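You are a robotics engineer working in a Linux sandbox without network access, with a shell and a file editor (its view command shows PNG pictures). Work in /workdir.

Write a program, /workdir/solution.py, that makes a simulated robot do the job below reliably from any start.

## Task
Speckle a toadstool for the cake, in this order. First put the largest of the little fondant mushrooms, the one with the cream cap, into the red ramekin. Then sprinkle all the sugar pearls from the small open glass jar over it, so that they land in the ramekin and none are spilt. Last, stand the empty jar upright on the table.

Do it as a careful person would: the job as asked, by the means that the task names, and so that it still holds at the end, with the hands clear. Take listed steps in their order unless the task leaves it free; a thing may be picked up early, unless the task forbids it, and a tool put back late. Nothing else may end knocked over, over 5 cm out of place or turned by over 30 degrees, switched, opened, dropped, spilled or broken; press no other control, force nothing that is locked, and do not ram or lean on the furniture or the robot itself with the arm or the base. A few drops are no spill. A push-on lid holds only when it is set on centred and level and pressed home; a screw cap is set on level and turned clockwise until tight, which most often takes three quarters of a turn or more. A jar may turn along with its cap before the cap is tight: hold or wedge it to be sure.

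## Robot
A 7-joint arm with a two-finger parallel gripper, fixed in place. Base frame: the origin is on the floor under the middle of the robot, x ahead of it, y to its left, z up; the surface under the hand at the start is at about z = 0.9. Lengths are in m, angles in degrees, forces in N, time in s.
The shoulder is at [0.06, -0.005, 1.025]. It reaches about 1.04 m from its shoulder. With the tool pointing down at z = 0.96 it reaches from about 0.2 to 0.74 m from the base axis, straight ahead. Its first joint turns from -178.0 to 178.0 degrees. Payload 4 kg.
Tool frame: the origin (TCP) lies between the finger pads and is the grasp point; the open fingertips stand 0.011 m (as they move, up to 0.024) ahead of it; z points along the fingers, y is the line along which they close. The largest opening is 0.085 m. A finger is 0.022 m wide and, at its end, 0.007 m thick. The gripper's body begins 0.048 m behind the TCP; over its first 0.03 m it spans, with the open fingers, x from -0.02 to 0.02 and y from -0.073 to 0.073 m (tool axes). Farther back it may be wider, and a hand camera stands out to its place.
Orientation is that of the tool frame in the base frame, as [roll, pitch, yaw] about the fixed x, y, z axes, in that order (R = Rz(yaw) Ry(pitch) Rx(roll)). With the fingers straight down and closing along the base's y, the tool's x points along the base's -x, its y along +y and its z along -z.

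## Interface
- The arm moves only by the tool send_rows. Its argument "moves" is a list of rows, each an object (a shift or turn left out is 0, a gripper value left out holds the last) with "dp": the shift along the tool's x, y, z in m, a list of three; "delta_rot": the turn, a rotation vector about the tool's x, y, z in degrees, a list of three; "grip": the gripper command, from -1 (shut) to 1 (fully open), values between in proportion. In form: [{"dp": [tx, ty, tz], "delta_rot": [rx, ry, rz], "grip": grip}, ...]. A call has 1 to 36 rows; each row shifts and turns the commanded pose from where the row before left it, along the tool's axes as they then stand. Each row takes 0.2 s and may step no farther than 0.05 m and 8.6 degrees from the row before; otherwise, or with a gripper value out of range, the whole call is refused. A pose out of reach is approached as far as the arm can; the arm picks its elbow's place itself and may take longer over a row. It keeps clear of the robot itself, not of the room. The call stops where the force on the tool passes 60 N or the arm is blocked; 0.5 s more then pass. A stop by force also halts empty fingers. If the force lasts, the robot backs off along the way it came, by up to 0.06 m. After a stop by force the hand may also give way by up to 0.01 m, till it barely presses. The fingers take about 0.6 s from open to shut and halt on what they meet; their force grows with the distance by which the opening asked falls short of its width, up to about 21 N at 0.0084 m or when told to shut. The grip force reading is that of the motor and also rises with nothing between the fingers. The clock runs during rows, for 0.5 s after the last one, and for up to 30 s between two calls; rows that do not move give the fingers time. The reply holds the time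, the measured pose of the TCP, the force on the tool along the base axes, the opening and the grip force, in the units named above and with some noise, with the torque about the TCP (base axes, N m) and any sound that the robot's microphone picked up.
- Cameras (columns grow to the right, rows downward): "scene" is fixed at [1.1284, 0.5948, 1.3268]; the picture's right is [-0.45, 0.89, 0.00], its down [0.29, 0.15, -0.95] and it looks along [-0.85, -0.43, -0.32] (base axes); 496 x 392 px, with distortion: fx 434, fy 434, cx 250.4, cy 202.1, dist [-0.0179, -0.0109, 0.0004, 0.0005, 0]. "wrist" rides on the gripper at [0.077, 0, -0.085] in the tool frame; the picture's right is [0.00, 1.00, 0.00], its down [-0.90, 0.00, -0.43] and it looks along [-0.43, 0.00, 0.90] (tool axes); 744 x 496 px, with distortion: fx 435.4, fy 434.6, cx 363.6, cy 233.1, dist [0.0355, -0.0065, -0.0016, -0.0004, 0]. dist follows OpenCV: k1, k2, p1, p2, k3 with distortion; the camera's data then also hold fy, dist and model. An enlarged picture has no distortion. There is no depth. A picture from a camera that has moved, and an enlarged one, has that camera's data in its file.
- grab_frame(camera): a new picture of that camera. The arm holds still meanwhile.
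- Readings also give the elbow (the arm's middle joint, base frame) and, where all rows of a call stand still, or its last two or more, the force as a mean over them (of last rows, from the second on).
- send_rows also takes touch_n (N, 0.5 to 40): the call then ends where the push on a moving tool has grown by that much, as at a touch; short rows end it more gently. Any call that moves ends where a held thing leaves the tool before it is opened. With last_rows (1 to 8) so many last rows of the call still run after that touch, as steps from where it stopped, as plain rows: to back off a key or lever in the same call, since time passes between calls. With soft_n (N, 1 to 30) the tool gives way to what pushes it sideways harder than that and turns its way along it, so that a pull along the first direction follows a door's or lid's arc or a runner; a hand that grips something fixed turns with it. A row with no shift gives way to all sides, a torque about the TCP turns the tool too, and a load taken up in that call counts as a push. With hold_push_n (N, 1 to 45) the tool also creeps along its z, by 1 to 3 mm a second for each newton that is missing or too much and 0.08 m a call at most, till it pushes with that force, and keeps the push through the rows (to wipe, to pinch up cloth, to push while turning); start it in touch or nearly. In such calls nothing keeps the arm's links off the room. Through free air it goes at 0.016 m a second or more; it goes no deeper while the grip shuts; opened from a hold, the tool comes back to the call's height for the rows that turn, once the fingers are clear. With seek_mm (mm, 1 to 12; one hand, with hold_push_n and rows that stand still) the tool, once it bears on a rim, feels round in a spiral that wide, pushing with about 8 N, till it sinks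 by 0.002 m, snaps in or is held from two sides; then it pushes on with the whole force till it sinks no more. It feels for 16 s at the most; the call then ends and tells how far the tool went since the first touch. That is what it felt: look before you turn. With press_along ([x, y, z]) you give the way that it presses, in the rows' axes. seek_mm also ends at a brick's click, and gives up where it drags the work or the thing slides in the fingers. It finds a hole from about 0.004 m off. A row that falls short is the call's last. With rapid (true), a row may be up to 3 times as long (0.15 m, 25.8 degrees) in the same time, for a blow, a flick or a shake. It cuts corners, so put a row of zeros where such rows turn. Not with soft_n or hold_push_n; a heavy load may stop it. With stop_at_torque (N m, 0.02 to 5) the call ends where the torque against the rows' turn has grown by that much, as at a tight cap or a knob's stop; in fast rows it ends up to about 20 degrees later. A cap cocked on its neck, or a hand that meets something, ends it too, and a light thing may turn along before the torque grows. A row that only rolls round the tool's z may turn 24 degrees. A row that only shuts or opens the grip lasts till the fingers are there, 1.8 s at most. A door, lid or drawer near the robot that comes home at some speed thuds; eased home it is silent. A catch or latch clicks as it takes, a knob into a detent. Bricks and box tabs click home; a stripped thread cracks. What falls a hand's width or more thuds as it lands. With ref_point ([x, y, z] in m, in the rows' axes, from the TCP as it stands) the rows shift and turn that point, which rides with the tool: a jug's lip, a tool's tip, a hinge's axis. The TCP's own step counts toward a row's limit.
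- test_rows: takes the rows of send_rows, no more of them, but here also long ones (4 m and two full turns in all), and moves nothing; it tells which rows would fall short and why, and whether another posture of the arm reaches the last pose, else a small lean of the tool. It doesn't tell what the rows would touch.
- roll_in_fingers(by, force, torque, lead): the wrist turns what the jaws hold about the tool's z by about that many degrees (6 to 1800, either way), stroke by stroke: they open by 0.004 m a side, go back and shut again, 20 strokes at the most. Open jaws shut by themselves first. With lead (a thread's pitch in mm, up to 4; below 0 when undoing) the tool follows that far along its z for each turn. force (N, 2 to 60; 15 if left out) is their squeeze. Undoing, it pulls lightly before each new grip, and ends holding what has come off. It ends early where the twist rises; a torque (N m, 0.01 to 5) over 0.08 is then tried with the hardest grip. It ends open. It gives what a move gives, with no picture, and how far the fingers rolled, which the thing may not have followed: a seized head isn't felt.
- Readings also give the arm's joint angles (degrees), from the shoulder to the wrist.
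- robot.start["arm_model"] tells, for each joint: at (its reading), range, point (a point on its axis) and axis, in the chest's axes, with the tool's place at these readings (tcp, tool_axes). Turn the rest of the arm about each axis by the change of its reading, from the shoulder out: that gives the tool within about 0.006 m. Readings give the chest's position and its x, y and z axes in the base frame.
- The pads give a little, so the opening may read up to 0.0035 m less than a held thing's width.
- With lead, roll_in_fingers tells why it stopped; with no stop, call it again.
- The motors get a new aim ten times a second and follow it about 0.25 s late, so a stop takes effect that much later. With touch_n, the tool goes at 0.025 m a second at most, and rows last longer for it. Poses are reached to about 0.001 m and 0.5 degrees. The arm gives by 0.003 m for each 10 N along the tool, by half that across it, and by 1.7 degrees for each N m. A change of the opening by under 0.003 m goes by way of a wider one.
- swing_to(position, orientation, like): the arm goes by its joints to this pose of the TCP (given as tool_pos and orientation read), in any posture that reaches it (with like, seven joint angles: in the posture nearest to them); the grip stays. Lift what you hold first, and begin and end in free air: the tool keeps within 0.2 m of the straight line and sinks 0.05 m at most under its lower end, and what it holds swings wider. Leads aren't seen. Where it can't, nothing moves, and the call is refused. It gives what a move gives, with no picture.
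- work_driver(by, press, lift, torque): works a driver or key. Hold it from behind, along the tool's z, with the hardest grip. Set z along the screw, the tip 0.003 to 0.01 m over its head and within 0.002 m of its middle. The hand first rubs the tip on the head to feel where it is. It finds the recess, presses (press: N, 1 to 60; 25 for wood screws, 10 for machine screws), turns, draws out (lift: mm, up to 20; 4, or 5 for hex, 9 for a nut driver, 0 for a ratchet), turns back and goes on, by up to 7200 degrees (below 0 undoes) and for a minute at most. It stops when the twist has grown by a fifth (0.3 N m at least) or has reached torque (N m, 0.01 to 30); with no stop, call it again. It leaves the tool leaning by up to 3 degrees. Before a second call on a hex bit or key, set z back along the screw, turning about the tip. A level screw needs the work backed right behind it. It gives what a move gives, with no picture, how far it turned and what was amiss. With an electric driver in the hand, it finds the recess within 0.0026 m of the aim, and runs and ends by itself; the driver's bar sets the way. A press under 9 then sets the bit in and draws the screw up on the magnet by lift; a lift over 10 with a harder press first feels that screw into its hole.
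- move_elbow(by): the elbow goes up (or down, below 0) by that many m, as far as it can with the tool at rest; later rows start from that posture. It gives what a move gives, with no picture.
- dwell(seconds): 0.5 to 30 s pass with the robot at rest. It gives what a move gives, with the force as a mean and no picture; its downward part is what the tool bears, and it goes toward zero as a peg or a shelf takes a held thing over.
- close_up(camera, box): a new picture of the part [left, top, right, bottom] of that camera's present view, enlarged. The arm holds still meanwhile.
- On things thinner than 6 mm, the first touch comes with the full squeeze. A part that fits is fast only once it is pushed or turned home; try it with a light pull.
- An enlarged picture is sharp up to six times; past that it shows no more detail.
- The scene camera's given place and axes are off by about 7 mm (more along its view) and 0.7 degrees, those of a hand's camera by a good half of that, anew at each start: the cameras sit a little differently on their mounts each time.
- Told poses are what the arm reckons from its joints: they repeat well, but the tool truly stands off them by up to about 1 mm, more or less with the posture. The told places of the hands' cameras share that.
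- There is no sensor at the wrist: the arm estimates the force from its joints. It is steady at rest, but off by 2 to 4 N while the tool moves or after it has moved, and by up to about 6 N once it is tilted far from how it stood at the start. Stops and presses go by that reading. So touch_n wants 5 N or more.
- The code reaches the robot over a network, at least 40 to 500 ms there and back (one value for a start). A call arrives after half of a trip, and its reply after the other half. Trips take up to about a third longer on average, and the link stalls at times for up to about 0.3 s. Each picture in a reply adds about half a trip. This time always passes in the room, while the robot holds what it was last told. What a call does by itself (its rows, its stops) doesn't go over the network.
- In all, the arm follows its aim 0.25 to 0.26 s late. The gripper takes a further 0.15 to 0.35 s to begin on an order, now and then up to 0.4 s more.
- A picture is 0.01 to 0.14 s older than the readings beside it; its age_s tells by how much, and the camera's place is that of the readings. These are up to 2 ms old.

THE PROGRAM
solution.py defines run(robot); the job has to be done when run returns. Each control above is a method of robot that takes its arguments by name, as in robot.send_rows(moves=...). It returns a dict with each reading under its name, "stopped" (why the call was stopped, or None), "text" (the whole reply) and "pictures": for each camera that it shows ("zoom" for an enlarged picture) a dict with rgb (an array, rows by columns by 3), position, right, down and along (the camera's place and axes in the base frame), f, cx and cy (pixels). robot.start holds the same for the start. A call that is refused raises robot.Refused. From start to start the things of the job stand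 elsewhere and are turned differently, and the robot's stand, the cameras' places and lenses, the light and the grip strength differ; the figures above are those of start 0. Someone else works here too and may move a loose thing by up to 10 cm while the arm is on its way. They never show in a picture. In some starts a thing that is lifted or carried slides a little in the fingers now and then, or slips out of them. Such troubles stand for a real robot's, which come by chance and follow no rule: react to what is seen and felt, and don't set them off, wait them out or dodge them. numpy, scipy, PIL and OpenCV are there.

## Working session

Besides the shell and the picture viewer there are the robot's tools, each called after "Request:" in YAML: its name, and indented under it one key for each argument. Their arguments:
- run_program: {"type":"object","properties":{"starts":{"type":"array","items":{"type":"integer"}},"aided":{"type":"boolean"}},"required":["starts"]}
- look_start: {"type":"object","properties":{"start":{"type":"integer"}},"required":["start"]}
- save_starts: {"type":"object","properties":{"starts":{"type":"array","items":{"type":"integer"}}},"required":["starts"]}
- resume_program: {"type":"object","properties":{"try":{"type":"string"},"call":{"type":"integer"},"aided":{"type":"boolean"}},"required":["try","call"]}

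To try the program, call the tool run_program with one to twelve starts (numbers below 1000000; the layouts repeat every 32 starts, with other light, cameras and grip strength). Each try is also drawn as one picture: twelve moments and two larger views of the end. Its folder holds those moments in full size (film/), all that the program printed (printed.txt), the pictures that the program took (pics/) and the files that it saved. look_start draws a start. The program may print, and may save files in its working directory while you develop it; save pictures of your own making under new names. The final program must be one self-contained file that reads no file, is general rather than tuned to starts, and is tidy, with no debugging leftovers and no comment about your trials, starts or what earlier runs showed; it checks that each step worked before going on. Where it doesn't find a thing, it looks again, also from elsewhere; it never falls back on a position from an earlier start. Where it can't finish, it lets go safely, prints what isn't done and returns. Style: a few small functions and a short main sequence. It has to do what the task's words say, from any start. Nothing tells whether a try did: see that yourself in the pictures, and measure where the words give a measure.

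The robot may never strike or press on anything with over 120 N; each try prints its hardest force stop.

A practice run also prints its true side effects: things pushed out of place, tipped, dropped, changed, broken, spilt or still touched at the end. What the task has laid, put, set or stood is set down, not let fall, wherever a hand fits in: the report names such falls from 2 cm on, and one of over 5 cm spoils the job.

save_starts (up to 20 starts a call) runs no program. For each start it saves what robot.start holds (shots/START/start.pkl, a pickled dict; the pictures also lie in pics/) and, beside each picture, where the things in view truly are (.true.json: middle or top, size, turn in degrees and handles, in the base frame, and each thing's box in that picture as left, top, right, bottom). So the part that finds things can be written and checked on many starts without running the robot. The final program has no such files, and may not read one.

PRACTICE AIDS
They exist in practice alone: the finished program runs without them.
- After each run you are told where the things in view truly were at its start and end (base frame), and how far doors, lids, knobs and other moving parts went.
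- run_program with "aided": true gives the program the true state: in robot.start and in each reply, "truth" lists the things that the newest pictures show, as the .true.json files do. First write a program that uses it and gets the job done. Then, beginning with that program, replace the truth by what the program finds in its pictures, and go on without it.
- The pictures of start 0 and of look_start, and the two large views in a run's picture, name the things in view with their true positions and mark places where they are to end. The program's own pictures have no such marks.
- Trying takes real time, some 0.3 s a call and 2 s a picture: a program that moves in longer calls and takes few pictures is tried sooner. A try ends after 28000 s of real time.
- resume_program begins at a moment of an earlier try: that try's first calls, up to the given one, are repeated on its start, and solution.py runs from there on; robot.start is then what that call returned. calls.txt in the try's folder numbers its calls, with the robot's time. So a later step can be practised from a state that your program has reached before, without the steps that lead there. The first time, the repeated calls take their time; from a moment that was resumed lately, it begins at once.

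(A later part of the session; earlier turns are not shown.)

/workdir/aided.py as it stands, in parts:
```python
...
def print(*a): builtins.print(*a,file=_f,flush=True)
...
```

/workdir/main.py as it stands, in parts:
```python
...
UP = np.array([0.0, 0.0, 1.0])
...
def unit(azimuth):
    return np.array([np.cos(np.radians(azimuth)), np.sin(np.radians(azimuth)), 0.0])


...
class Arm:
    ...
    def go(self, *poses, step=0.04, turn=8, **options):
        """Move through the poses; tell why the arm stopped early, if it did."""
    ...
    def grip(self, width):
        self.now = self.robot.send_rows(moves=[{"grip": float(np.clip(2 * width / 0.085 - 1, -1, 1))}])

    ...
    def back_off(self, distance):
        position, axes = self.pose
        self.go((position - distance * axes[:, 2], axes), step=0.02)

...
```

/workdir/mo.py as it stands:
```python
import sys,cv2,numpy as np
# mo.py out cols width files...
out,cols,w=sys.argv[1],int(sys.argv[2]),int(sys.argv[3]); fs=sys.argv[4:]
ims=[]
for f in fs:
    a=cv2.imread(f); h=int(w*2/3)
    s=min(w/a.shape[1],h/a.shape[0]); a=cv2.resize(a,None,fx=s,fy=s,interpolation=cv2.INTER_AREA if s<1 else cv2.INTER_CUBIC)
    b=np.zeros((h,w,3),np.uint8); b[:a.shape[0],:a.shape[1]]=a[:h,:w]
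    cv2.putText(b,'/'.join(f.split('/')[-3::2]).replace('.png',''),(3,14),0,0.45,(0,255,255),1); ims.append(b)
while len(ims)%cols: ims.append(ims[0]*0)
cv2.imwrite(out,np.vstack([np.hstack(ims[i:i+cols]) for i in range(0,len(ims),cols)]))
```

Request:
resume_program:
  try: "048_start1052"
  call: 29

```text
start 1052: the program ran to its end; ended at 82 s after 6 calls; force stops 0; side effects: fondant mushroom broken; picture: runs/052_start1052/film.png
truly, at the start (base frame, m): fondant mushroom middle [0.511, 0.273, 0.913], turned 75.0 degrees; ramekin middle [0.691, -0.146, 0.923], turned 152.0 degrees; open jar of sugar pearls middle [0.703, 0.438, 0.942], turned -91.0 degrees; work table top [0.77, 0.01, 0.9], turned 0.0 degrees; grey fondant lump middle [0.271, 0.034, 0.914], turned 0.0 degrees; silicone leaf mould middle [0.332, 0.115, 0.908]; baking paper sheet middle [0.382, 0.12, 0.9], its own corners [[0.219, -0.07, 0.9], [0.545, -0.07, 0.904], [0.545, 0.31, 0.9], [0.219, 0.31, 0.9]], 100% lying open; cling film scrap middle [0.492, 0.106, 0.903], its own corners [[0.473, 0.065, 0.906], [0.537, 0.109, 0.901], [0.507, 0.146, 0.907], [0.447, 0.104, 0.907]], 92% lying open; blue plunger middle [0.426, 0.216, 0.931], slid to -0.0 (shut 0.0, open 0.005); white chocolate button middle [0.463, 0.185, 0.904], turned 0.0 degrees; white chocolate button middle [0.507, 0.171, 0.904], turned 0.0 degrees; white chocolate button middle [0.481, 0.188, 0.904], turned 0.0 degrees; white chocolate button middle [0.451, 0.202, 0.904], turned 0.0 degrees; flower plunger mould middle [0.426, 0.216, 0.913], turned 0.0 degrees; white chocolate button middle [0.494, 0.198, 0.904], turned 0.0 degrees; fondant acorn middle [0.331, 0.229, 0.906], turned 0.0 degrees
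truly, at the end (base frame, m): fondant mushroom middle [0.51, 0.273, 0.913], turned 76.0 degrees; ramekin middle [0.691, -0.146, 0.923], turned 152.0 degrees; open jar of sugar pearls middle [0.703, 0.438, 0.942], turned -91.0 degrees; work table top [0.77, 0.01, 0.9], turned 0.0 degrees; fine paintbrush middle [0.488, 0.319, 0.904], turned 55.0 degrees; fondant mushroom middle [0.475, 0.255, 0.907], turned 20.0 degrees; fondant mushroom middle [0.487, 0.221, 0.908], turned -173.0 degrees; white chocolate button middle [0.507, 0.207, 0.904], turned 0.0 degrees; white chocolate button middle [0.481, 0.188, 0.904], turned 0.0 degrees; fondant mushroom middle [0.399, 0.263, 0.91], turned -156.0 degrees; flower plunger mould middle [0.426, 0.216, 0.913], turned 0.0 degrees; white chocolate button middle [0.463, 0.185, 0.904], turned 0.0 degrees; white chocolate button middle [0.507, 0.171, 0.904], turned 0.0 degrees; chocolatey teaspoon middle [0.652, 0.289, 0.924], turned -16.0 degrees; phone side button middle [0.423, 0.418, 0.905], slid to -0.0 (shut 0.0, open 0.001); phone middle [0.38, 0.398, 0.905], turned -7.0 degrees
truly, parts that move: blue plunger slides from 0 (shut) to 5 (open) mm: -0 at the start, -0 to -0 on the way, -0 at the end; phone side button slides from 0 (shut) to 1 (open) mm: -0 at the start, -0 to -0 on the way, -0 at the end
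[0.5143, 0.2863, 0.9257] [0.1, -2.4, 2.2]
132>95/0.1 strength 0/19.3
```

```bash
cd /workdir; for d in runs/048_start*; do echo -n "$d: "; sed -n 26,35p $d/calls.txt | awk '{printf "%s(%.1f) ", substr($4,1,2), $2-p; p=$2}'; echo; done
(sed '/^def run(robot)/,$d' main.py; cat <<EOF
def run(robot):
    arm=Arm(robot)
    print(arm.now['text'])
    arm.grip(0.0132); print(arm.now['text'])
    cv2.imwrite('a.png',robot.close_up(camera='wrist',box=[300,250,420,350])['pictures']['zoom']['rgb'][...,::-1])
    arm.grip(0.02); arm.back_off(0.06)
EOF
) > solution.py
```

```text
runs/048_start1027: gr(39.9) se(2.9) se(1.3) se(1.7) se(1.2) se(1.5) se(1.3) se(1.2) se(1.3) se(1.5) 
runs/048_start1032: gr(44.2) se(3.1) se(2.0) se(1.7) se(1.2) se(1.8) se(1.3) se(1.8) se(1.4) se(1.0) 
runs/048_start1034: gr(43.4) se(3.4) se(1.3) se(1.7) se(1.1) se(1.5) se(1.3) se(1.1) se(1.3) se(1.1) 
runs/048_start1037: gr(43.5) se(3.1) se(2.0) se(1.8) se(1.1) se(1.3) se(1.2) se(1.5) se(1.2) se(1.5) 
runs/048_start1038: gr(46.7) se(3.1) se(1.3) se(1.8) se(1.3) se(1.4) se(1.5) se(1.4) se(1.5) se(2.0) 
runs/048_start1039: gr(48.4) se(4.1) se(1.3) se(1.9) se(1.4) se(1.8) se(1.6) se(2.0) se(1.4) se(1.9) 
runs/048_start1040: gr(47.1) se(4.0) se(1.4) se(1.9) se(1.2) se(1.2) se(1.4) se(1.9) se(1.5) se(1.9) 
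runs/048_start1042: gr(43.9) se(3.1) se(1.1) se(1.8) se(1.4) se(1.5) se(1.3) se(1.4) se(1.3) se(1.0) 
runs/048_start1043: gr(44.2) se(3.1) se(1.4) se(1.6) se(1.2) se(1.3) se(1.2) se(1.5) se(1.3) se(1.4) 
runs/048_start1047: gr(41.5) se(3.8) se(1.1) se(1.8) se(1.2) se(1.6) se(1.3) se(1.5) se(1.3) se(1.7) 
runs/048_start1050: gr(40.4) se(4.0) se(1.2) se(1.5) se(1.2) se(1.5) dw(2.1) se(2.2) se(2.7) gr(0.1) 
runs/048_start1052: gr(59.2) se(3.5) se(1.8) se(2.8) se(6.1) se(2.4) se(1.7) se(2.3) se(1.7) se(2.2) 
```

Request:
resume_program:
  try: "048_start1052"
  call: 29

```text
start 1052: the program ran to its end; ended at 78 s after 4 calls; force stops 0; side effects: none; picture: runs/053_start1052/film.png
truly, at the start (base frame, m): fondant mushroom middle [0.511, 0.273, 0.913], turned 75.0 degrees; ramekin middle [0.691, -0.146, 0.923], turned 152.0 degrees; open jar of sugar pearls middle [0.703, 0.438, 0.942], turned -91.0 degrees; work table top [0.77, 0.01, 0.9], turned 0.0 degrees; grey fondant lump middle [0.271, 0.034, 0.914], turned 0.0 degrees; silicone leaf mould middle [0.332, 0.115, 0.908]; baking paper sheet middle [0.382, 0.12, 0.9], its own corners [[0.219, -0.07, 0.9], [0.545, -0.07, 0.904], [0.545, 0.31, 0.9], [0.219, 0.31, 0.9]], 100% lying open; cling film scrap middle [0.492, 0.106, 0.903], its own corners [[0.473, 0.065, 0.906], [0.537, 0.109, 0.901], [0.507, 0.146, 0.907], [0.447, 0.104, 0.907]], 92% lying open; blue plunger middle [0.426, 0.216, 0.931], slid to -0.0 (shut 0.0, open 0.005); white chocolate button middle [0.463, 0.185, 0.904], turned 0.0 degrees; white chocolate button middle [0.507, 0.171, 0.904], turned 0.0 degrees; white chocolate button middle [0.481, 0.188, 0.904], turned 0.0 degrees; white chocolate button middle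 [0.451, 0.202, 0.904], turned 0.0 degrees; flower plunger mould middle [0.426, 0.216, 0.913], turned 0.0 degrees; white chocolate button middle [0.494, 0.198, 0.904], turned 0.0 degrees; fondant acorn middle [0.331, 0.229, 0.906], turned 0.0 degrees
truly, at the end (base frame, m): fondant mushroom middle [0.511, 0.273, 0.913], turned 75.0 degrees; ramekin middle [0.691, -0.146, 0.923], turned 152.0 degrees; open jar of sugar pearls middle [0.703, 0.438, 0.942], turned -91.0 degrees; work table top [0.77, 0.01, 0.9], turned 0.0 degrees; fine paintbrush middle [0.488, 0.319, 0.904], turned 55.0 degrees; fondant mushroom middle [0.474, 0.255, 0.907], turned 20.0 degrees; fondant mushroom middle [0.487, 0.221, 0.908], turned -173.0 degrees; white chocolate button middle [0.507, 0.207, 0.904], turned 0.0 degrees; white chocolate button middle [0.494, 0.198, 0.904], turned 0.0 degrees; white chocolate button middle [0.481, 0.188, 0.904], turned 0.0 degrees; fondant mushroom middle [0.399, 0.263, 0.91], turned -156.0 degrees; flower plunger mould middle [0.426, 0.216, 0.913], turned 0.0 degrees; white chocolate button middle [0.463, 0.185, 0.904], turned 0.0 degrees; white chocolate button middle [0.507, 0.171, 0.904], turned 0.0 degrees; chocolatey teaspoon middle [0.652, 0.289, 0.924], turned -16.0 degrees; phone side button middle [0.423, 0.418, 0.905], slid to -0.0 (shut 0.0, open 0.001)
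truly, parts that move: blue plunger slides from 0 (shut) to 5 (open) mm: -0 at the start, -0 to -0 on the way, -0 at the end; phone side button slides from 0 (shut) to 1 (open) mm: -0 at the start, -0 to -0 on the way, -0 at the end
t: 67.3
tool_pos: [0.5143, 0.2863, 0.9257]
orientation: [-179.9, 0.0, 71.8]
ft_force: [0.1, -2.4, 2.2]
moment: [0.44, -0.01, -0.08]
opening: 0.026
grip_force: 0.2
joint angles: [33.9, 36.4, 3.2, 77.7, -2.1, 66.0, 41.3]
elbow: [0.27, 0.1349, 1.363]
joints allow a turn about the tool's z of: [250.0, -170.0]
chest position: [0.0, -0.0001, 1.0247]
chest axes: [[1.0, 0.0, 0.0], [0.0, 1.0, 0.0], [0.0, 0.0, 1.0]]
t: 73.4
tool_pos: [0.5143, 0.2862, 0.9259]
orientation: [180.0, 0.0, 72.3]
ft_force: [1.7, -1.8, 1.5]
mean force: [1.33, -1.75, 1.57]
moment: [0.38, 0.13, -0.1]
opening: 0.0132
grip_force: 0.2
joint angles: [33.8, 36.4, 3.0, 77.7, -2.0, 66.0, 41.8]
elbow: [0.2711, 0.1341, 1.363]
joints allow a turn about the tool's z of: [250.0, -170.0]
chest position: [0.0, -0.0001, 1.0247]
chest axes: [[1.0, 0.0, 0.0], [0.0, 1.0, 0.0], [0.0, 0.0, 1.0]]
```

```bash
cd /workdir; for n in 029 030 031 032 033 034 035 036 037 038 039 040 041 042; do for d in runs/${n}_*; do echo "=== $d"; sed -n '/^def run(robot)/,$p' $d/solution.py | tail -14 | cut -c1-170; head -c 700 $d/printed.txt; echo; break; done; done | head -330
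```

```text
=== runs/029_start1029
def run(robot):
    print(robot.start['opening'],robot.start['grip_force'])
0.0079 20.9

=== runs/030_start1029
    def plain(a,b):
        arm.grip(a); arm.grip(b); return show()
    def ramp(a,ws,move=0.0):
        arm.grip(a)
        arm.now=robot.send_rows(moves=[{'dp':[move*(-1)**i,0,0],'grip':g(w)} for i,w in enumerate(ws)]); return show()
    S={'125-80':lambda:plain(.0125,.008),'125-85':lambda:plain(.0125,.0085),'125-88':lambda:plain(.0125,.0088),
       '200-80':lambda:plain(.02,.008),'125-75':lambda:plain(.0125,.0075),'125-70':lambda:plain(.0125,.007),
       '115-80':lambda:plain(.0115,.008),
       'ramp':lambda:ramp(.0125,np.linspace(.012,.008,8),0.0002),
       'mov':lambda:ramp(.0125,[.008]*4,0.0002)}
    out={k:[] for k in S}
    for i in range(14):
        for k in S: out[k].append(S[k]())
    for k in S: print(k,*out[k])
125-80 7.9/20.9 7.9/0.2 7.9/0.2 7.9/0.0 8.3/0.1 8.3/0.0 7.9/0.0 8.3/0.2 8.3/0.0 7.9/0.7 8.9/0.0 7.9/0.0 8.3/0.0 8.9/0.1
125-85 8.9/0.1 8.9/0.1 8.9/0.1 7.9/0.0 8.3/0.0 8.3/0.0 7.9/0.0 8.9/0.1 8.3/0.0 8.9/0.0 8.9/0.1 7.9/0.1 8.3/0.0 8.9/0.1
125-88 8.9/0.0 8.9/0.0 8.9/0.0 7.9/0.1 8.3/0.1 9.2/0.0 9.2/0.1 8.9/0.2 8.3/0.1 8.9/0.0 8.9/0.1 9.2/0.0 9.2/0.0 9.6/0.0
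200-80 8.3/3.1 7.9/0.0 7.9/0.0 8.3/0.1 8.9/0.0 8.9/0.0 7.9/0.0 7.9/0.5 7.6/2.1 7.9/0.1 7.9/0.6 8.3/0.0 8.9/0.0 7.6/0.5
125-75 7.6/25.6 7.9/0.1 7.9/1.8 8.3/0.1 7.9/1.3 7.9/1.4 8.3/0.1 7.9/0.3 7.9/0.8 7.6/3.9 7.9/0.4 7.6/2.1 7.9/1.1 7.6/0.7
125-70 7.9/1.5 7.6/2.7 7.6/3.2 7.9/1.3 7.6/3.2 7.6/3.4 7.9/0.9 19.1/2.0 7.6/2.6 7.6/4.2 7.6/2.9 7.6/3.6
=== runs/031_start1029
def run(robot):
    arm=Arm(robot)
    def show(): return f"{arm.now['opening']*1000:.1f}/{arm.now['grip_force']:.1f}"
    arm.grip(0); print(show())
    arm.grip(0.064); print(show())
    for w in (.060,.059,.058,.057,.056,.055,.054,.052):
        out=[]
        for i in range(20):
            arm.grip(0.064); arm.grip(w); out.append(show())
        print(w,*out)
58.1/42.6
64.0/0.0
0.06 60.1/0.1 60.1/0.1 60.1/0.0 60.1/0.1 60.1/0.1 60.1/0.0 64.7/3.4 60.1/0.0 60.1/0.1 60.1/0.0 60.1/0.2 60.1/0.1 60.1/0.2 60.1/0.0 60.1/0.1 60.1/0.0 60.1/0.0 60.1/0.1 60.1/0.1 60.1/0.0
0.059 59.1/0.0 59.1/0.0 59.1/0.1 59.1/0.0 59.7/0.1 59.7/0.1 59.7/0.1 59.7/0.0 59.7/0.1 59.7/0.1 59.7/0.0 59.7/0.1 59.7/0.1 59.7/0.1 59.7/0.0 59.7/0.1 59.7/0.1 59.7/0.1 59.7/0.0 59.7/0.1
0.058 58.4/0.0 58.4/0.0 58.4/0.1 58.4/0.0 58.4/0.0 58.4/0.0 58.4/0.1 58.4/0.0 58.4/0.0 58.4/0.1 58.4/0.0 58.4/0.2 58.4/0.1 58.4/0.0 58.4/0.0 58.4/0.1 58.4/0.0 58.4/0.0 58.4/0.0 58.1/0.2
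0.057 58.1/3.3 58.1/4.4 58.1/4.0 58.1/4.0 58.1/1.4 58.1/3.3 58.1/2.8 58.1/4.0 58.1/4.5 58.1/1.0 58.1/3.6 58.1/4.4 58.1/4.1 5
=== runs/032_start1029
        return show()
    def ramp(a,ws,move=0.0):
        arm.grip(a)
        arm.now=robot.send_rows(moves=[{'dp':[0,0,move*(-1)**i],'grip':g(w)} for i,w in enumerate(ws)]); return show()
    arm.grip(0)
    S={'64-56':lambda:plain(.064,.056),'60-56':lambda:plain(.064,.060,.056),'59.3-56':lambda:plain(.064,.0593,.056),'75-56':lambda:plain(.075,.056),
       '64-56.5':lambda:plain(.064,.0565),'64-55.5':lambda:plain(.064,.0555),'58-56':lambda:plain(.064,.058,.056),
       'ramp':lambda:ramp(.064,np.linspace(.060,.056,10),0.0002),
       'mov':lambda:ramp(.064,[.056]*6,0.0002)}
    for k in S: print(k,*[S[k]() for i in range(24)])
    o=[]
    for i in range(12):
        a=plain(.064,.056); arm.now=robot.dwell(seconds=2); b=show(); o.append(a+'>'+b+'>'+plain(.056))
    print(*o)
64-56 7 8 17 9 9 8 9 9 17 17 9 9 9 9 17 9 9 9 9 16 9 17 9 9
60-56 8 8 8 12 8 8 8 8 7 8 8 7 7 7 8 8 8 9 8 8 9 8 9 8
59.3-56 8 8 17 17 16 17 12 12 8 8 8 8 17 8 8 16 10 16 8 17 8 8 16 8
75-56 8 8 8 8 8 8 8 9 9 8 9 8 8 8 9 9 8 8 8 12 9 12 8 12
64-56.5 5 5 4 4 4 4 4 4 4 4 4 4 4 4 4 4 4 4 4 4 4 4 4 4
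64-55.5 8 9 8 9 8 8 8 8 8 9 9 8 8 8 8 9 9 9 9 8 8 8 9 9
58-56 8 17 11 8 7 12 8 12 12 13 8 8 12 8 11 11 12 11 12 7 8 7 11 8
ramp 7 8 6 9 7 12 7 7 7 7 6 7 7 8 8 12 7 7 9 8 6 8 7 8
mov 8 8 8 9 9 8 8 8 8 9 9 9 8 9 8 9 9 8 9 8 9 9 9 8
9>9>9 9>9>9 9>8>8 8>8>9 9>9>9 16>9>8 8>9>9 15>9>8 9>8>9 8>9>8 8>9>8 9>8>9

=== runs/033_start1029
def run(robot):
    arm=Arm(robot)
    def show(): return f"{arm.now['opening']*1000:.1f}/{arm.now['grip_force']:.0f}"
    def plain(*ws):
        for w in ws: arm.grip(w)
        return show()
    def ramp(a,ws,move=0.0):
        arm.grip(a)
        arm.now=robot.send_rows(moves=[{'dp':[0,0,move*(-1)**i],'grip':g(w)} for i,w in enumerate(ws)]); return show()
    S={'125-90':lambda:plain(.0125,.009),'125-87':lambda:plain(.0125,.0087),'200-87':lambda:plain(.02,.0087),'200-84':lambda:plain(.02,.0084),
       '125-84':lambda:plain(.0125,.0084),'200-80':lambda:plain(.02,.008),
       'ramp80':lambda:ramp(.0135,np.linspace(.0125,.008,10),0.0001)}
    for k in S: print(k,*[S[k]() for i in range(20)])
125-90 9.2/2 9.6/0 9.6/0 9.6/1 9.6/0 9.6/2 9.6/1 9.6/0 9.6/0 9.6/0 9.6/5 9.6/1 9.6/0 9.6/1 9.2/2 9.6/1 9.6/0 13.5/2 9.6/1 9.6/1
125-87 12.5/0 9.6/0 23.1/0 24.1/0 9.2/3 9.6/1 9.2/3 8.9/1 8.9/1 8.9/0 8.9/0 8.9/0 8.9/0 8.9/0 8.9/0 8.9/0 8.9/0 8.9/0 8.9/2 8.9/0
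200-87 9.6/0 9.2/0 8.9/1 9.2/0 8.9/1 9.6/0 8.9/0 8.9/2 9.2/0 8.9/2 9.2/0 8.9/1 9.6/0 8.9/0 8.9/2 9.2/0 8.9/2 9.2/0 8.9/1 9.6/0
200-84 8.9/0 8.9/2 9.2/0 8.9/1 9.2/0 8.9/0 8.3/3 8.9/0 8.9/3 8.9/0 8.9/3 9.2/0 8.9/2 9.2/0 8.9/0 8.3/4 8.9/1 8.3/2 8.9/0 8.9/3
125-84 8.9/1 8.9/0 8.9/0 8.9/1 8.9/0 8.9/0 8.9/0 8.9/2 8.9/0 22.8/0 8.9/0 8.9/0 8.3/3 8.9/0 8.9/0 9.2/0 16.5/2 8.9/1 8.9/1 8.9/0
200-80 8.3/3 8.9/0 8.9/2 8.3/4 8.9/0 8.3/3 8.9/1 8.3/3 8.9/
=== runs/034_start1029
def run(robot):
    arm=Arm(robot)
    def show(): return f"{arm.now['opening']*1000:.1f}/{arm.now['grip_force']:.1f}"
    for i in range(4):
        arm.grip(0); a=show(); arm.now=robot.dwell(seconds=1); print(a,show(),end=' '); arm.grip(0.026); print(show())
0.0/31.5 0.0/31.1 26.1/0.0
0.0/34.1 0.0/34.3 26.1/0.1
0.0/35.4 0.0/33.8 26.1/0.1
0.0/34.7 0.0/34.0 26.1/0.0

=== runs/035_start1029
def run(robot):
    arm=Arm(robot)
    def show(): return f"{arm.now['opening']*1000:.1f}/{arm.now['grip_force']:.1f}"
    for i in range(60):
        arm.grip(0.0125); arm.grip(0.0083); print(show(),end=' ')
9.2/1.9 9.2/2.8 9.2/3.8 9.2/4.4 9.2/4.2 9.2/4.4 9.2/4.2 9.2/3.7 9.2/3.8 9.2/4.0 9.2/5.0 9.2/4.0 9.2/4.4 7.9/0.0 8.3/0.7 8.3/0.1 8.3/0.0 8.3/0.1 8.3/0.1 8.9/0.0 8.9/0.0 8.9/0.1 8.9/0.1 8.9/0.0 8.9/0.2 8.9/0.1 8.9/0.0 8.9/0.0 8.3/2.6 8.3/1.0 8.9/0.1 8.3/2.4 8.3/0.2 8.3/0.4 8.3/0.1 8.3/0.0 8.3/0.1 8.3/0.0 8.9/0.0 8.9/0.2 8.9/0.1 8.9/0.1 8.9/0.2 8.3/2.5 8.3/1.3 8.3/0.3 8.3/0.4 8.3/0.0 8.3/0.0 9.2/0.0 8.3/0.7 8.3/0.0 8.3/0.0 8.3/0.1 9.2/0.0 8.3/0.0 8.9/0.1 8.9/0.0 8.3/3.0 8.9/0.0 
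=== runs/036_start1029
def run(robot):
    arm=Arm(robot)
    def show(): return f"{arm.now['opening']*1000:.1f}/{arm.now['grip_force']:.1f}"
    for i in range(100):
        arm.grip(0.0135); arm.grip(0.0087); print(show(),end=' ')
9.2/0.0 8.9/0.1 8.9/0.0 8.9/0.1 8.9/0.0 8.9/0.1 8.9/0.0 7.6/0.4 8.9/0.1 8.9/0.0 8.9/0.2 8.9/0.1 8.9/0.0 8.9/0.0 8.9/0.0 9.6/0.0 8.3/0.0 11.6/2.4 8.3/0.1 8.3/0.0 8.3/0.0 8.3/0.1 8.3/0.1 8.9/0.0 8.9/0.2 8.9/0.1 8.9/0.0 8.9/0.0 8.9/0.0 8.9/0.0 8.9/0.1 8.9/0.1 8.9/0.2 8.3/0.0 8.3/0.1 8.3/0.0 8.3/0.1 9.2/0.0 9.2/0.0 7.9/0.2 7.9/0.1 8.3/0.1 8.9/0.2 8.9/0.0 7.9/0.1 8.9/0.0 7.9/0.1 8.9/0.0 7.9/0.0 9.2/0.0 9.2/0.0 9.2/0.0 7.9/0.0 7.9/0.1 7.9/0.0 7.9/0.0 8.3/0.1 8.3/0.0 8.3/0.0 7.9/0.0 9.2/0.0 7.9/0.0 7.9/0.2 7.9/0.0 7.9/0.1 7.9/0.1 7.9/0.0 7.9/0.2 7.9/0.0 7.9/0.1 9.2/0.1 9.2/0.0 9.2/0.0 9.2/0.0 9.2/0.2 9.2/0.1 8.9/0.2 8.9/0.1 8.9/0.1 8.9/0.1 8.9/0.1 9.2/0.1 8.3/0.1 8.3/0.1 8.3/0.0 8.3/0.1 8.3/0.0 8.9
=== runs/037_start1029
def run(robot):
    arm=Arm(robot)
    def show(): return f"{arm.now['opening']*1000:.1f}/{arm.now['grip_force']:.1f}"
    def pic(n): cv2.imwrite(n+'.png',robot.close_up(camera='wrist',box=[300,250,420,350])['pictures']['zoom']['rgb'][...,::-1])
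    for i in range(2):
        arm.grip(0.0135); print(show(),end=' '); arm.grip(0.0087); print(show(),arm.now['ft_force'])
    pic('a')
    arm.back_off(0.015); print(show()); pic('b')
13.2/0.0 9.2/0.0 [-0.2, -0.9, -0.8]
13.5/0.0 8.9/0.1 [0.4, -0.8, -0.9]
8.9/0.1

=== runs/038_start1029
def run(robot):
    arm=Arm(robot)
    def show(): return f"{arm.now['opening']*1000:.1f}/{arm.now['grip_force']:.0f}"
    def pic(n): cv2.imwrite(n+'.png',robot.close_up(camera='wrist',box=[220,160,520,360])['pictures']['zoom']['rgb'][...,::-1])
    p,R=arm.pose; q=p+0.019*unit(30)+0.005*UP
    arm.go((p+0.03*UP,R),step=0.01); arm.grip(0.04); arm.go((q+0.025*UP,R),(q,R),step=0.01)
    pic('a')
    for a,b,n in [(.034,.028,25),(.034,.0275,25),(.034,.027,25),(.034,.026,25)]:
        print(a,b,end=': ')
        for i in range(n):
            arm.grip(a); arm.grip(b); print(show(),end=' ')
        print()
    pic('b'); arm.back_off(0.03); print(show()); pic('c')
0.034 0.028: 28.7/1 28.7/1 28.7/2 28.7/2 29.0/3 28.7/1 30.4/0 28.1/0 28.1/0 28.1/0 28.1/0 27.7/0 27.7/0 27.7/0 27.7/0 27.7/0 27.7/0 27.7/0 27.7/0 27.7/0 27.7/0 27.7/0 27.7/0 27.7/0 27.7/0 
0.034 0.0275: 27.7/0 27.7/0 27.7/0 27.7/0 27.7/0 27.7/0 27.7/0 28.1/0 28.1/0 28.1/0 28.1/0 28.1/0 28.1/0 28.1/0 28.1/0 28.1/0 28.1/0 28.1/0 28.1/0 28.1/0 28.1/0 28.1/0 28.1/0 28.1/0 28.1/0 
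0.034 0.027: 26.7/0 26.7/0 26.7/0 26.7/0 26.7/0 26.7/0 26.7/0 26.7/0 26.7/0 26.7/0 26.7/0 26.7/0 26.7/0 26.7/0 27.1/0 27.1/0 27.1/0 27.1/0 27.1/0 27.1/0 27.1/0 27.1/0 27.1/0 27.1/0 27.1/0 
0.034 0.026: 26.4/0 26.4/0 26.4/0 26.4/0 26.4/0 26.4/0 26.4/0 26.4/0 26.4/0 26.4/0 26.4/0 26.4/0 26.4/0 26.4/0 26.4/0 26.4/0 26.4/0 
=== runs/039_start1029
        mv=[]
        for w in ws:
            k[0]*=-1; mv.append({'dp':[0,0,0.0002*k[0]],'grip':g(w)})
        arm.now=robot.send_rows(moves=mv); return arm.now['opening']*1000,arm.now['grip_force']
    f=open('data.txt','w')
    for a in (.0615,.064,.070,.085):
        for n in (1,2,3):
            o=[]
            for i in range(40):
                s=arm.grip(a); r=rows([.057]*n); o.append(r)
                if n==1: arm.robot.dwell(seconds=0.5)
                print(a,n,s,*r,file=f)
            o=np.array(o); t=o[:,0]<58.6
            print(a,n,'touching',t.sum(),'top',np.sort(o[t,1])[::-1][:8].round(0).tolist(),'free',np.sort(o[~t,1])[::-1][:3].round(0).tolist())
0.0615 1 touching 40 top [5.0, 5.0, 5.0, 5.0, 5.0, 4.0, 4.0, 4.0] free []
0.0615 2 touching 40 top [5.0, 5.0, 5.0, 4.0, 4.0, 4.0, 4.0, 4.0] free []
0.0615 3 touching 40 top [5.0, 5.0, 5.0, 4.0, 4.0, 4.0, 4.0, 4.0] free []
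0.064 1 touching 40 top [5.0, 4.0, 4.0, 4.0, 4.0, 4.0, 4.0, 4.0] free []
0.064 2 touching 40 top [5.0, 5.0, 5.0, 5.0, 4.0, 4.0, 4.0, 4.0] free []
0.064 3 touching 40 top [5.0, 4.0, 4.0, 4.0, 4.0, 4.0, 4.0, 4.0] free []
0.07 1 touching 40 top [5.0, 5.0, 5.0, 4.0, 4.0, 4.0, 4.0, 4.0] free []
0.07 2 touching 40 top [5.0, 5.0, 4.0, 4.0, 4.0, 4.0, 4.0, 4.0] free []
0.07 3 touching 40 top [5.0, 5.0, 5.0, 5.0, 5.0, 4.0, 4.0, 4.0] free []
0.085 1 touching 40 top [5.0, 4.0, 4.0, 4.0
=== runs/040_start1029
def run(robot):
    arm=Arm(robot); k=[1]
    def show(): return f"{arm.now['opening']*1e4:.0f}/{arm.now['grip_force']:.0f}"
    def rows(ws,move=0.0001):
        mv=[]
        for w in ws:
            k[0]*=-1; mv.append({'dp':[0,0,move*k[0]],'grip':g(w)})
        arm.now=robot.send_rows(moves=mv)
    low=0
    for i in range(70):
        arm.grip(.024); arm.grip(.008)
        print(show(),end=' ')
        low=low+1 if arm.now['opening']<0.0085 and arm.now['grip_force']<1 else 0
        if low>2: break
76/20 83/1 83/0 89/0 83/1 83/0 79/4 83/1 83/0 79/4 83/2 83/0 79/4 83/1 83/0 79/4 83/1 83/0 79/3 83/1 83/0 79/4 83/1 83/0 89/0 83/1 83/0 79/4 83/1 83/0 79/4 83/1 83/1 89/0 83/2 83/0 79/4 83/1 83/0 79/3 83/1 83/0 89/0 83/1 83/0 79/3 83/1 83/0 79/4 83/1 83/0 89/0 83/1 83/0 79/4 83/2 83/0 89/0 83/1 83/0 79/3 83/1 83/0 79/3 83/2 83/0 89/0 83/0 83/0 79/4 
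=== runs/041_start1029
    arm=Arm(robot); k=[1]; rng=np.random.default_rng(0); p,R=arm.pose
    def show(): return f"{arm.now['opening']*1e4:.0f}/{arm.now['grip_force']:.0f}"
    def rows(ws,move=0.0001):
        mv=[]
        for w in ws:
            k[0]*=-1; mv.append({'dp':[0,0,move*k[0]],'grip':g(w)})
        arm.now=robot.send_rows(moves=mv)
    low=0
    for i in range(70):
        arm.grip(0.02+0.002*rng.random()); arm.go((p+R[:,1]*rng.uniform(-.001,.001),R))
        rows(np.linspace(.016,.0075,30))
        print(show(),end=' ')
        low=low+1 if arm.now['opening']<0.0088 or arm.now['grip_force']>15 else 0
        if low>3: break
79/19 92/0 92/0 83/1 89/0 89/0 83/2 83/0 92/0 83/2 224/0 83/1 89/0 83/3 92/0 92/0 83/0 172/3 89/0 224/0 83/1 83/2 224/2 96/0 83/2 89/1 89/0 83/0 83/1 92/0 89/0 92/0 89/0 89/0 92/0 83/1 89/0 89/0 83/1 83/2 83/1 129/2 96/0 89/0 89/1 83/2 89/0 83/4 89/0 83/2 83/2 224/0 83/2 83/3 89/0 83/4 89/0 96/0 92/0 92/0 89/0 92/0 89/0 83/2 83/1 83/2 83/1 
=== runs/042_start1029
def run(robot):
    arm=Arm(robot); rng=np.random.default_rng(0)
    def show(): return f"{arm.now['opening']*1e4:.0f}/{arm.now['grip_force']:.0f}"
    def pic(n): cv2.imwrite(n+'.png',robot.close_up(camera='wrist',box=[220,160,520,360])['pictures']['zoom']['rgb'][...,::-1])
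    p,R=arm.pose; q=p+0.019*unit(30)+0.005*UP
    arm.go((p+0.03*UP,R),step=0.01); arm.grip(0.04); arm.go((q+0.025*UP,R),(q,R),step=0.01)
    pic('a')
    for b,n in [(.0275,50),]:
        print(b,end=': ')
        for i in range(n):
            arm.grip(0.034+0.004*rng.random()); arm.grip(b); print(show(),end=' ')
        print()
    pic('b'); arm.back_off(0.03); print(show()); pic('c')
0.0275: 281/6 281/5 261/28 271/0 271/0 271/0 271/0 271/0 271/0 271/0 271/0 271/0 271/0 271/0 271/0 271/0 271/0 271/0 271/0 271/0 271/0 271/0 271/0 271/0 271/0 271/0 271/0 271/0 271/0 271/0 271/0 271/0 271/0 271/0 271/0 271/0 271/0 271/0 271/0 271/0 271/0 271/0 271/0 271/0 271/0 271/0 271/0 271/0 271/0 271/0 
271/0
```

```bash
cd /workdir; python mo.py m.png 2 700 runs/050_start1052/a.png runs/053_start1052/a.png runs/052_start1052/a.png runs/051_start1052/a.png
```

```text
(no output)
```

View /workdir/m.png

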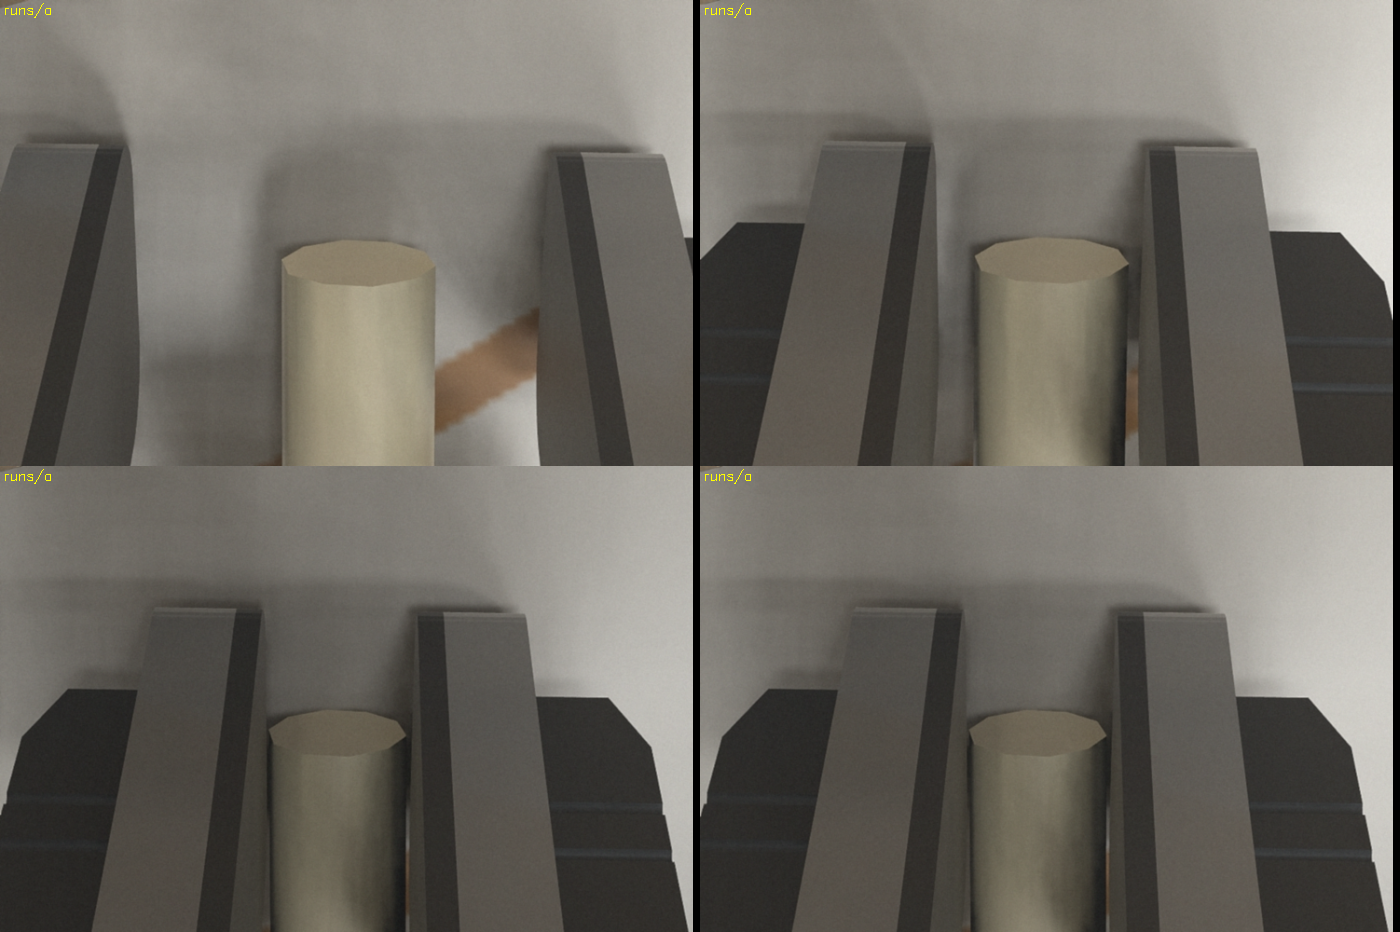

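```bash
cd /workdir; cat cap.sh; cat > cap2.sh <<'EOS'
(sed '/^def run(robot)/,$d' main.py; cat <<EOF
def run(robot):
    arm=Arm(robot)
    def show(): return f"{arm.now['opening']*1e4:.0f}/{arm.now['grip_force']:.1f}"
    def pic(n): cv2.imwrite(n+'.png',robot.close_up(camera='wrist',box=[220,160,520,360])['pictures']['zoom']['rgb'][...,::-1])
    p,R=arm.pose; q=p+0.023*unit(252)+0.005*UP
    arm.go((p+0.03*UP,R),step=0.01); arm.grip(0.04); arm.go((q+0.025*UP,R),(q,R),step=0.01)
    pic('a')
    for w in [$1]:
        arm.grip(0.034); arm.grip(w/1000); print(w,show(),end='; ')
    arm.grip(0.04); pic('b'); arm.back_off(0.06)
EOF
) > solution.py
EOS
sh cap2.sh 28,27,26,25,28,27
```

```text
(sed '/^def run(robot)/,$d' main.py; cat <<EOF
def run(robot):
    arm=Arm(robot); rng=np.random.default_rng(${2:-0})
    def show(): return f"{arm.now['opening']*1e4:.0f}/{arm.now['grip_force']:.0f}"
    def pic(n): cv2.imwrite(n+'.png',robot.close_up(camera='wrist',box=[220,160,520,360])['pictures']['zoom']['rgb'][...,::-1])
    p,R=arm.pose; q=p+0.019*unit(30)+0.005*UP
    arm.go((p+0.03*UP,R),step=0.01); arm.grip(0.04); arm.go((q+0.025*UP,R),(q,R),step=0.01)
    pic('a')
    for b,n in [$1]:
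        print(b,end=': ')
        for i in range(n):
            arm.grip(0.034+0.004*rng.random()); arm.grip(b); print(show(),end=' ')
        print()
    pic('b'); arm.back_off(0.03); print(show()); pic('c')
EOF
) > solution.py
```

Request:
resume_program:
  try: "048_start1052"
  call: 29

```text
start 1052: the program ran to its end; ended at 98 s after 19 calls; force stops 0; side effects: none; picture: runs/054_start1052/film.png
truly, at the start (base frame, m): fondant mushroom middle [0.511, 0.273, 0.913], turned 75.0 degrees; ramekin middle [0.691, -0.146, 0.923], turned 152.0 degrees; open jar of sugar pearls middle [0.703, 0.438, 0.942], turned -91.0 degrees; work table top [0.77, 0.01, 0.9], turned 0.0 degrees; grey fondant lump middle [0.271, 0.034, 0.914], turned 0.0 degrees; silicone leaf mould middle [0.332, 0.115, 0.908]; baking paper sheet middle [0.382, 0.12, 0.9], its own corners [[0.219, -0.07, 0.9], [0.545, -0.07, 0.904], [0.545, 0.31, 0.9], [0.219, 0.31, 0.9]], 100% lying open; cling film scrap middle [0.492, 0.106, 0.903], its own corners [[0.473, 0.065, 0.906], [0.537, 0.109, 0.901], [0.507, 0.146, 0.907], [0.447, 0.104, 0.907]], 92% lying open; blue plunger middle [0.426, 0.216, 0.931], slid to -0.0 (shut 0.0, open 0.005); white chocolate button middle [0.463, 0.185, 0.904], turned 0.0 degrees; white chocolate button middle [0.507, 0.171, 0.904], turned 0.0 degrees; white chocolate button middle [0.481, 0.188, 0.904], turned 0.0 degrees; white chocolate button middle [0.451, 0.202, 0.904], turned 0.0 degrees; flower plunger mould middle [0.426, 0.216, 0.913], turned 0.0 degrees; white chocolate button middle [0.494, 0.198, 0.904], turned 0.0 degrees; fondant acorn middle [0.331, 0.229, 0.906], turned 0.0 degrees
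truly, at the end (base frame, m): fondant mushroom middle [0.51, 0.274, 0.913], turned 74.0 degrees; ramekin middle [0.691, -0.146, 0.923], turned 152.0 degrees; open jar of sugar pearls middle [0.703, 0.438, 0.942], turned -91.0 degrees; work table top [0.77, 0.01, 0.9], turned 0.0 degrees; fondant mushroom middle [0.475, 0.255, 0.907], turned 20.0 degrees; fondant mushroom middle [0.487, 0.221, 0.908], turned -174.0 degrees; white chocolate button middle [0.507, 0.207, 0.904], turned 0.0 degrees; fine paintbrush middle [0.488, 0.319, 0.904], turned 55.0 degrees; white chocolate button middle [0.494, 0.198, 0.904], turned 0.0 degrees; white chocolate button middle [0.481, 0.188, 0.904], turned 0.0 degrees; white chocolate button middle [0.451, 0.202, 0.904], turned 0.0 degrees; flower plunger mould middle [0.426, 0.216, 0.913], turned 0.0 degrees; white chocolate button middle [0.463, 0.185, 0.904], turned 0.0 degrees; white chocolate button middle [0.507, 0.171, 0.904], turned 0.0 degrees; fondant mushroom middle [0.399, 0.263, 0.91], turned -156.0 degrees; chocolatey teaspoon middle [0.652, 0.289, 0.924], turned -16.0 degrees
truly, parts that move: blue plunger slides from 0 (shut) to 5 (open) mm: -0 at the start, -0 to -0 on the way, -0 at the end
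28 288/1.3; 27 283/2.9; 26 283/3.9; 25 280/5.1; 28 288/1.1; 27 280/8.4;
```

```bash
cd /workdir; sh cap2.sh 28,23,28,22,28,21,28,27,26
```

```text
(no output)
```

Request:
resume_program:
  try: "048_start1052"
  call: 29

```text
start 1052: the program ran to its end; ended at 111 s after 25 calls; force stops 0; side effects: none; picture: runs/055_start1052/film.png
truly, at the start (base frame, m): fondant mushroom middle [0.511, 0.273, 0.913], turned 75.0 degrees; ramekin middle [0.691, -0.146, 0.923], turned 152.0 degrees; open jar of sugar pearls middle [0.703, 0.438, 0.942], turned -91.0 degrees; work table top [0.77, 0.01, 0.9], turned 0.0 degrees; grey fondant lump middle [0.271, 0.034, 0.914], turned 0.0 degrees; silicone leaf mould middle [0.332, 0.115, 0.908]; baking paper sheet middle [0.382, 0.12, 0.9], its own corners [[0.219, -0.07, 0.9], [0.545, -0.07, 0.904], [0.545, 0.31, 0.9], [0.219, 0.31, 0.9]], 100% lying open; cling film scrap middle [0.492, 0.106, 0.903], its own corners [[0.473, 0.065, 0.906], [0.537, 0.109, 0.901], [0.507, 0.146, 0.907], [0.447, 0.104, 0.907]], 92% lying open; blue plunger middle [0.426, 0.216, 0.931], slid to -0.0 (shut 0.0, open 0.005); white chocolate button middle [0.463, 0.185, 0.904], turned 0.0 degrees; white chocolate button middle [0.507, 0.171, 0.904], turned 0.0 degrees; white chocolate button middle [0.481, 0.188, 0.904], turned 0.0 degrees; white chocolate button middle [0.451, 0.202, 0.904], turned 0.0 degrees; flower plunger mould middle [0.426, 0.216, 0.913], turned 0.0 degrees; white chocolate button middle [0.494, 0.198, 0.904], turned 0.0 degrees; fondant acorn middle [0.331, 0.229, 0.906], turned 0.0 degrees
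truly, at the end (base frame, m): fondant mushroom middle [0.51, 0.276, 0.913], turned 75.0 degrees; ramekin middle [0.691, -0.146, 0.923], turned 152.0 degrees; open jar of sugar pearls middle [0.703, 0.438, 0.942], turned -91.0 degrees; work table top [0.77, 0.01, 0.9], turned 0.0 degrees; fondant mushroom middle [0.475, 0.255, 0.907], turned 20.0 degrees; fondant mushroom middle [0.487, 0.221, 0.908], turned -174.0 degrees; white chocolate button middle [0.507, 0.207, 0.904], turned 0.0 degrees; fine paintbrush middle [0.488, 0.319, 0.904], turned 55.0 degrees; white chocolate button middle [0.494, 0.198, 0.904], turned 0.0 degrees; white chocolate button middle [0.481, 0.188, 0.904], turned 0.0 degrees; white chocolate button middle [0.451, 0.202, 0.904], turned 0.0 degrees; flower plunger mould middle [0.426, 0.216, 0.913], turned 0.0 degrees; white chocolate button middle [0.463, 0.185, 0.904], turned 0.0 degrees; white chocolate button middle [0.507, 0.171, 0.904], turned 0.0 degrees; fondant mushroom middle [0.399, 0.263, 0.91], turned -156.0 degrees; chocolatey teaspoon middle [0.652, 0.289, 0.924], turned -16.0 degrees
truly, parts that move: blue plunger slides from 0 (shut) to 5 (open) mm: -0 at the start, -0 to -0 on the way, -0 at the end
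28 288/1.3; 23 277/9.4; 28 288/1.2; 22 272/11.1; 28 423/0.1; 21 263/14.0; 28 283/0.4; 27 263/18.8; 26 269/1.1;
```

```bash
cd /workdir; head -40 runs/042_start1029/calls.txt | tail -16; head -3 runs/042_start1029/calls.txt; ls -d runs/*1029; cp runs/042_start1029/solution.py solution.py; sed -n 24,34p runs/028_start1029/calls.txt
```

```text
25 46.9 s send_rows
26 47.2 s grab_frame
27 50.1 s send_rows
28 51.8 s send_rows
29 53.6 s send_rows
30 55.2 s send_rows
31 56.6 s send_rows
32 58.4 s send_rows
33 58.8 s close_up
34 60.6 s send_rows
35 62.2 s send_rows
36 63.4 s send_rows
37 64.6 s send_rows
38 66.1 s send_rows
39 67.3 s send_rows
40 68.7 s send_rows
1 8.3 s swing_to
2 8.6 s grab_frame
3 10.9 s send_rows
runs/028_start1029
runs/029_start1029
runs/030_start1029
runs/031_start1029
runs/032_start1029
runs/033_start1029
runs/034_start1029
runs/035_start1029
runs/036_start1029
runs/037_start1029
runs/038_start1029
runs/039_start1029
runs/040_start1029
runs/041_start1029
runs/042_start1029
runs/043_start1029
runs/044_start1029
runs/045_start1029
runs/046_start1029
24 38.3 s grab_frame
25 46.9 s send_rows
26 47.2 s grab_frame
27 50.1 s send_rows
28 51.8 s send_rows
29 53.6 s send_rows
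30 55.0 s send_rows
31 56.2 s send_rows
32 57.4 s send_rows
33 59.1 s send_rows
34 60.6 s send_rows
```

Request:
resume_program:
  try: "028_start1029"
  call: 29

```text
start 1029: the program ran to its end; ended at 200 s after 107 calls; force stops 0; side effects: fondant mushroom broken; picture: runs/056_start1029/film.png
truly, at the start (base frame, m): fondant mushroom middle [0.506, -0.044, 0.913], turned -150.0 degrees; ramekin middle [0.605, 0.324, 0.923], turned -135.0 degrees; open jar of sugar pearls middle [0.32, -0.069, 0.942], turned 93.0 degrees; work table top [0.509, 0.325, 0.9], turned 135.0 degrees; ganache lump middle [0.347, 0.054, 0.921], turned -173.0 degrees; chocolatey teaspoon middle [0.395, 0.044, 0.924], turned 119.0 degrees; fine paintbrush middle [0.49, -0.092, 0.904], turned -170.0 degrees; paint plate middle [0.341, 0.124, 0.91], turned 135.0 degrees; fondant mushroom middle [0.545, -0.057, 0.907], turned 155.0 degrees; fondant mushroom middle [0.56, -0.024, 0.908], turned -39.0 degrees; white chocolate button middle [0.556, 0.0, 0.904], turned 135.0 degrees; phone side button middle [0.466, -0.209, 0.905], slid to -0.0 (shut 0.0, open 0.001); blue plunger middle [0.607, -0.064, 0.931], slid to -0.0 (shut 0.0, open 0.005); white chocolate button middle [0.571, -0.003, 0.904], turned 135.0 degrees; white chocolate chunk middle [0.181, 0.038, 0.906], turned 147.0 degrees; white chocolate button middle [0.581, 0.026, 0.904], turned 135.0 degrees
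truly, at the end (base frame, m): fondant mushroom middle [0.505, -0.043, 0.913], turned -149.0 degrees; ramekin middle [0.605, 0.324, 0.923], turned -135.0 degrees; open jar of sugar pearls middle [0.32, -0.069, 0.942], turned 93.0 degrees; work table top [0.509, 0.325, 0.9], turned 135.0 degrees; fondant mushroom middle [0.545, -0.057, 0.907], turned 155.0 degrees; fondant mushroom middle [0.56, -0.024, 0.908], turned -39.0 degrees; fine paintbrush middle [0.49, -0.092, 0.904], turned -170.0 degrees; white chocolate button middle [0.556, 0.0, 0.904], turned 135.0 degrees; white chocolate button middle [0.571, -0.003, 0.904], turned 135.0 degrees; white chocolate button middle [0.588, -0.005, 0.904], turned 135.0 degrees; blue plunger middle [0.607, -0.064, 0.931], slid to -0.0 (shut 0.0, open 0.005); white chocolate button middle [0.599, -0.036, 0.904], turned 135.0 degrees; white chocolate button middle [0.602, -0.015, 0.904], turned 135.0 degrees; flower plunger mould middle [0.607, -0.064, 0.913], turned 135.0 degrees; white chocolate button middle [0.581, 0.026, 0.904], turned 135.0 degrees; fondant mushroom middle [0.592, -0.116, 0.91], turned -21.0 degrees
truly, parts that move: phone side button slides from 0 (shut) to 1 (open) mm: -0 at the start, -0 to -0 on the way, -0 at the end; blue plunger slides from 0 (shut) to 5 (open) mm: -0 at the start, -0 to -0 on the way, -0 at the end
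0.0275: 281/6 281/5 261/28 271/0 271/0 271/0 271/0 271/0 271/0 271/0 271/0 271/0 271/0 271/0 271/0 271/0 271/0 271/0 271/0 271/0 271/0 271/0 271/0 271/0 271/0 271/0 271/0 271/0 271/0 271/0 271/0 271/0 271/0 271/0 271/0 271/0 271/0 271/0 271/0 271/0 271/0 271/0 271/0 271/0 271/0 271/0 271/0 271/0 271/0 271/0 
271/0
```

```bash
cd /workdir; cat > solution.py <<'EOF'
import numpy as np
def run(robot):
    g=lambda w: 2*w/0.085-1
    r=robot.send_rows(moves=[{'grip':g(0.0132)}]); print(r['t'],r['opening'])
    r=robot.test_rows(moves=[{'dp':[0,0,0.001]}]); print(r.keys(), r['text'])
    for i in range(3):
        r=robot.grab_frame(camera='scene'); print(r.keys(), r.get('t'), r.get('opening'))
    for i in range(3):
        r=robot.test_rows(moves=[{'dp':[0,0,0.001]}]); print(r.get('t'), r.get('opening'))
    r=robot.send_rows(moves=[{'dp':[0,0,0.0002],'grip':g(0.0092)}]); print(r['t'],r['opening'], r.keys())
    r=robot.send_rows(moves=[{'dp':[0,0,0.0002],'grip':g(0.0292)}]); print(r['t'],r['opening'])
    r=robot.dwell(seconds=0.5); print(r['t'],r['opening'])
EOF
head -8 runs/048_start1050/calls.txt; head -8 runs/048_start1027/calls.txt
```

```text
1 7.1 s swing_to
2 7.2 s grab_frame
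3 9.2 s send_rows
4 9.2 s grab_frame
5 11.1 s send_rows
6 11.2 s grab_frame
7 12.8 s send_rows
8 12.9 s grab_frame
1 6.8 s swing_to
2 6.8 s grab_frame
3 8.8 s send_rows
4 8.8 s grab_frame
5 10.6 s send_rows
6 10.7 s grab_frame
7 12.3 s send_rows
8 12.4 s grab_frame
```

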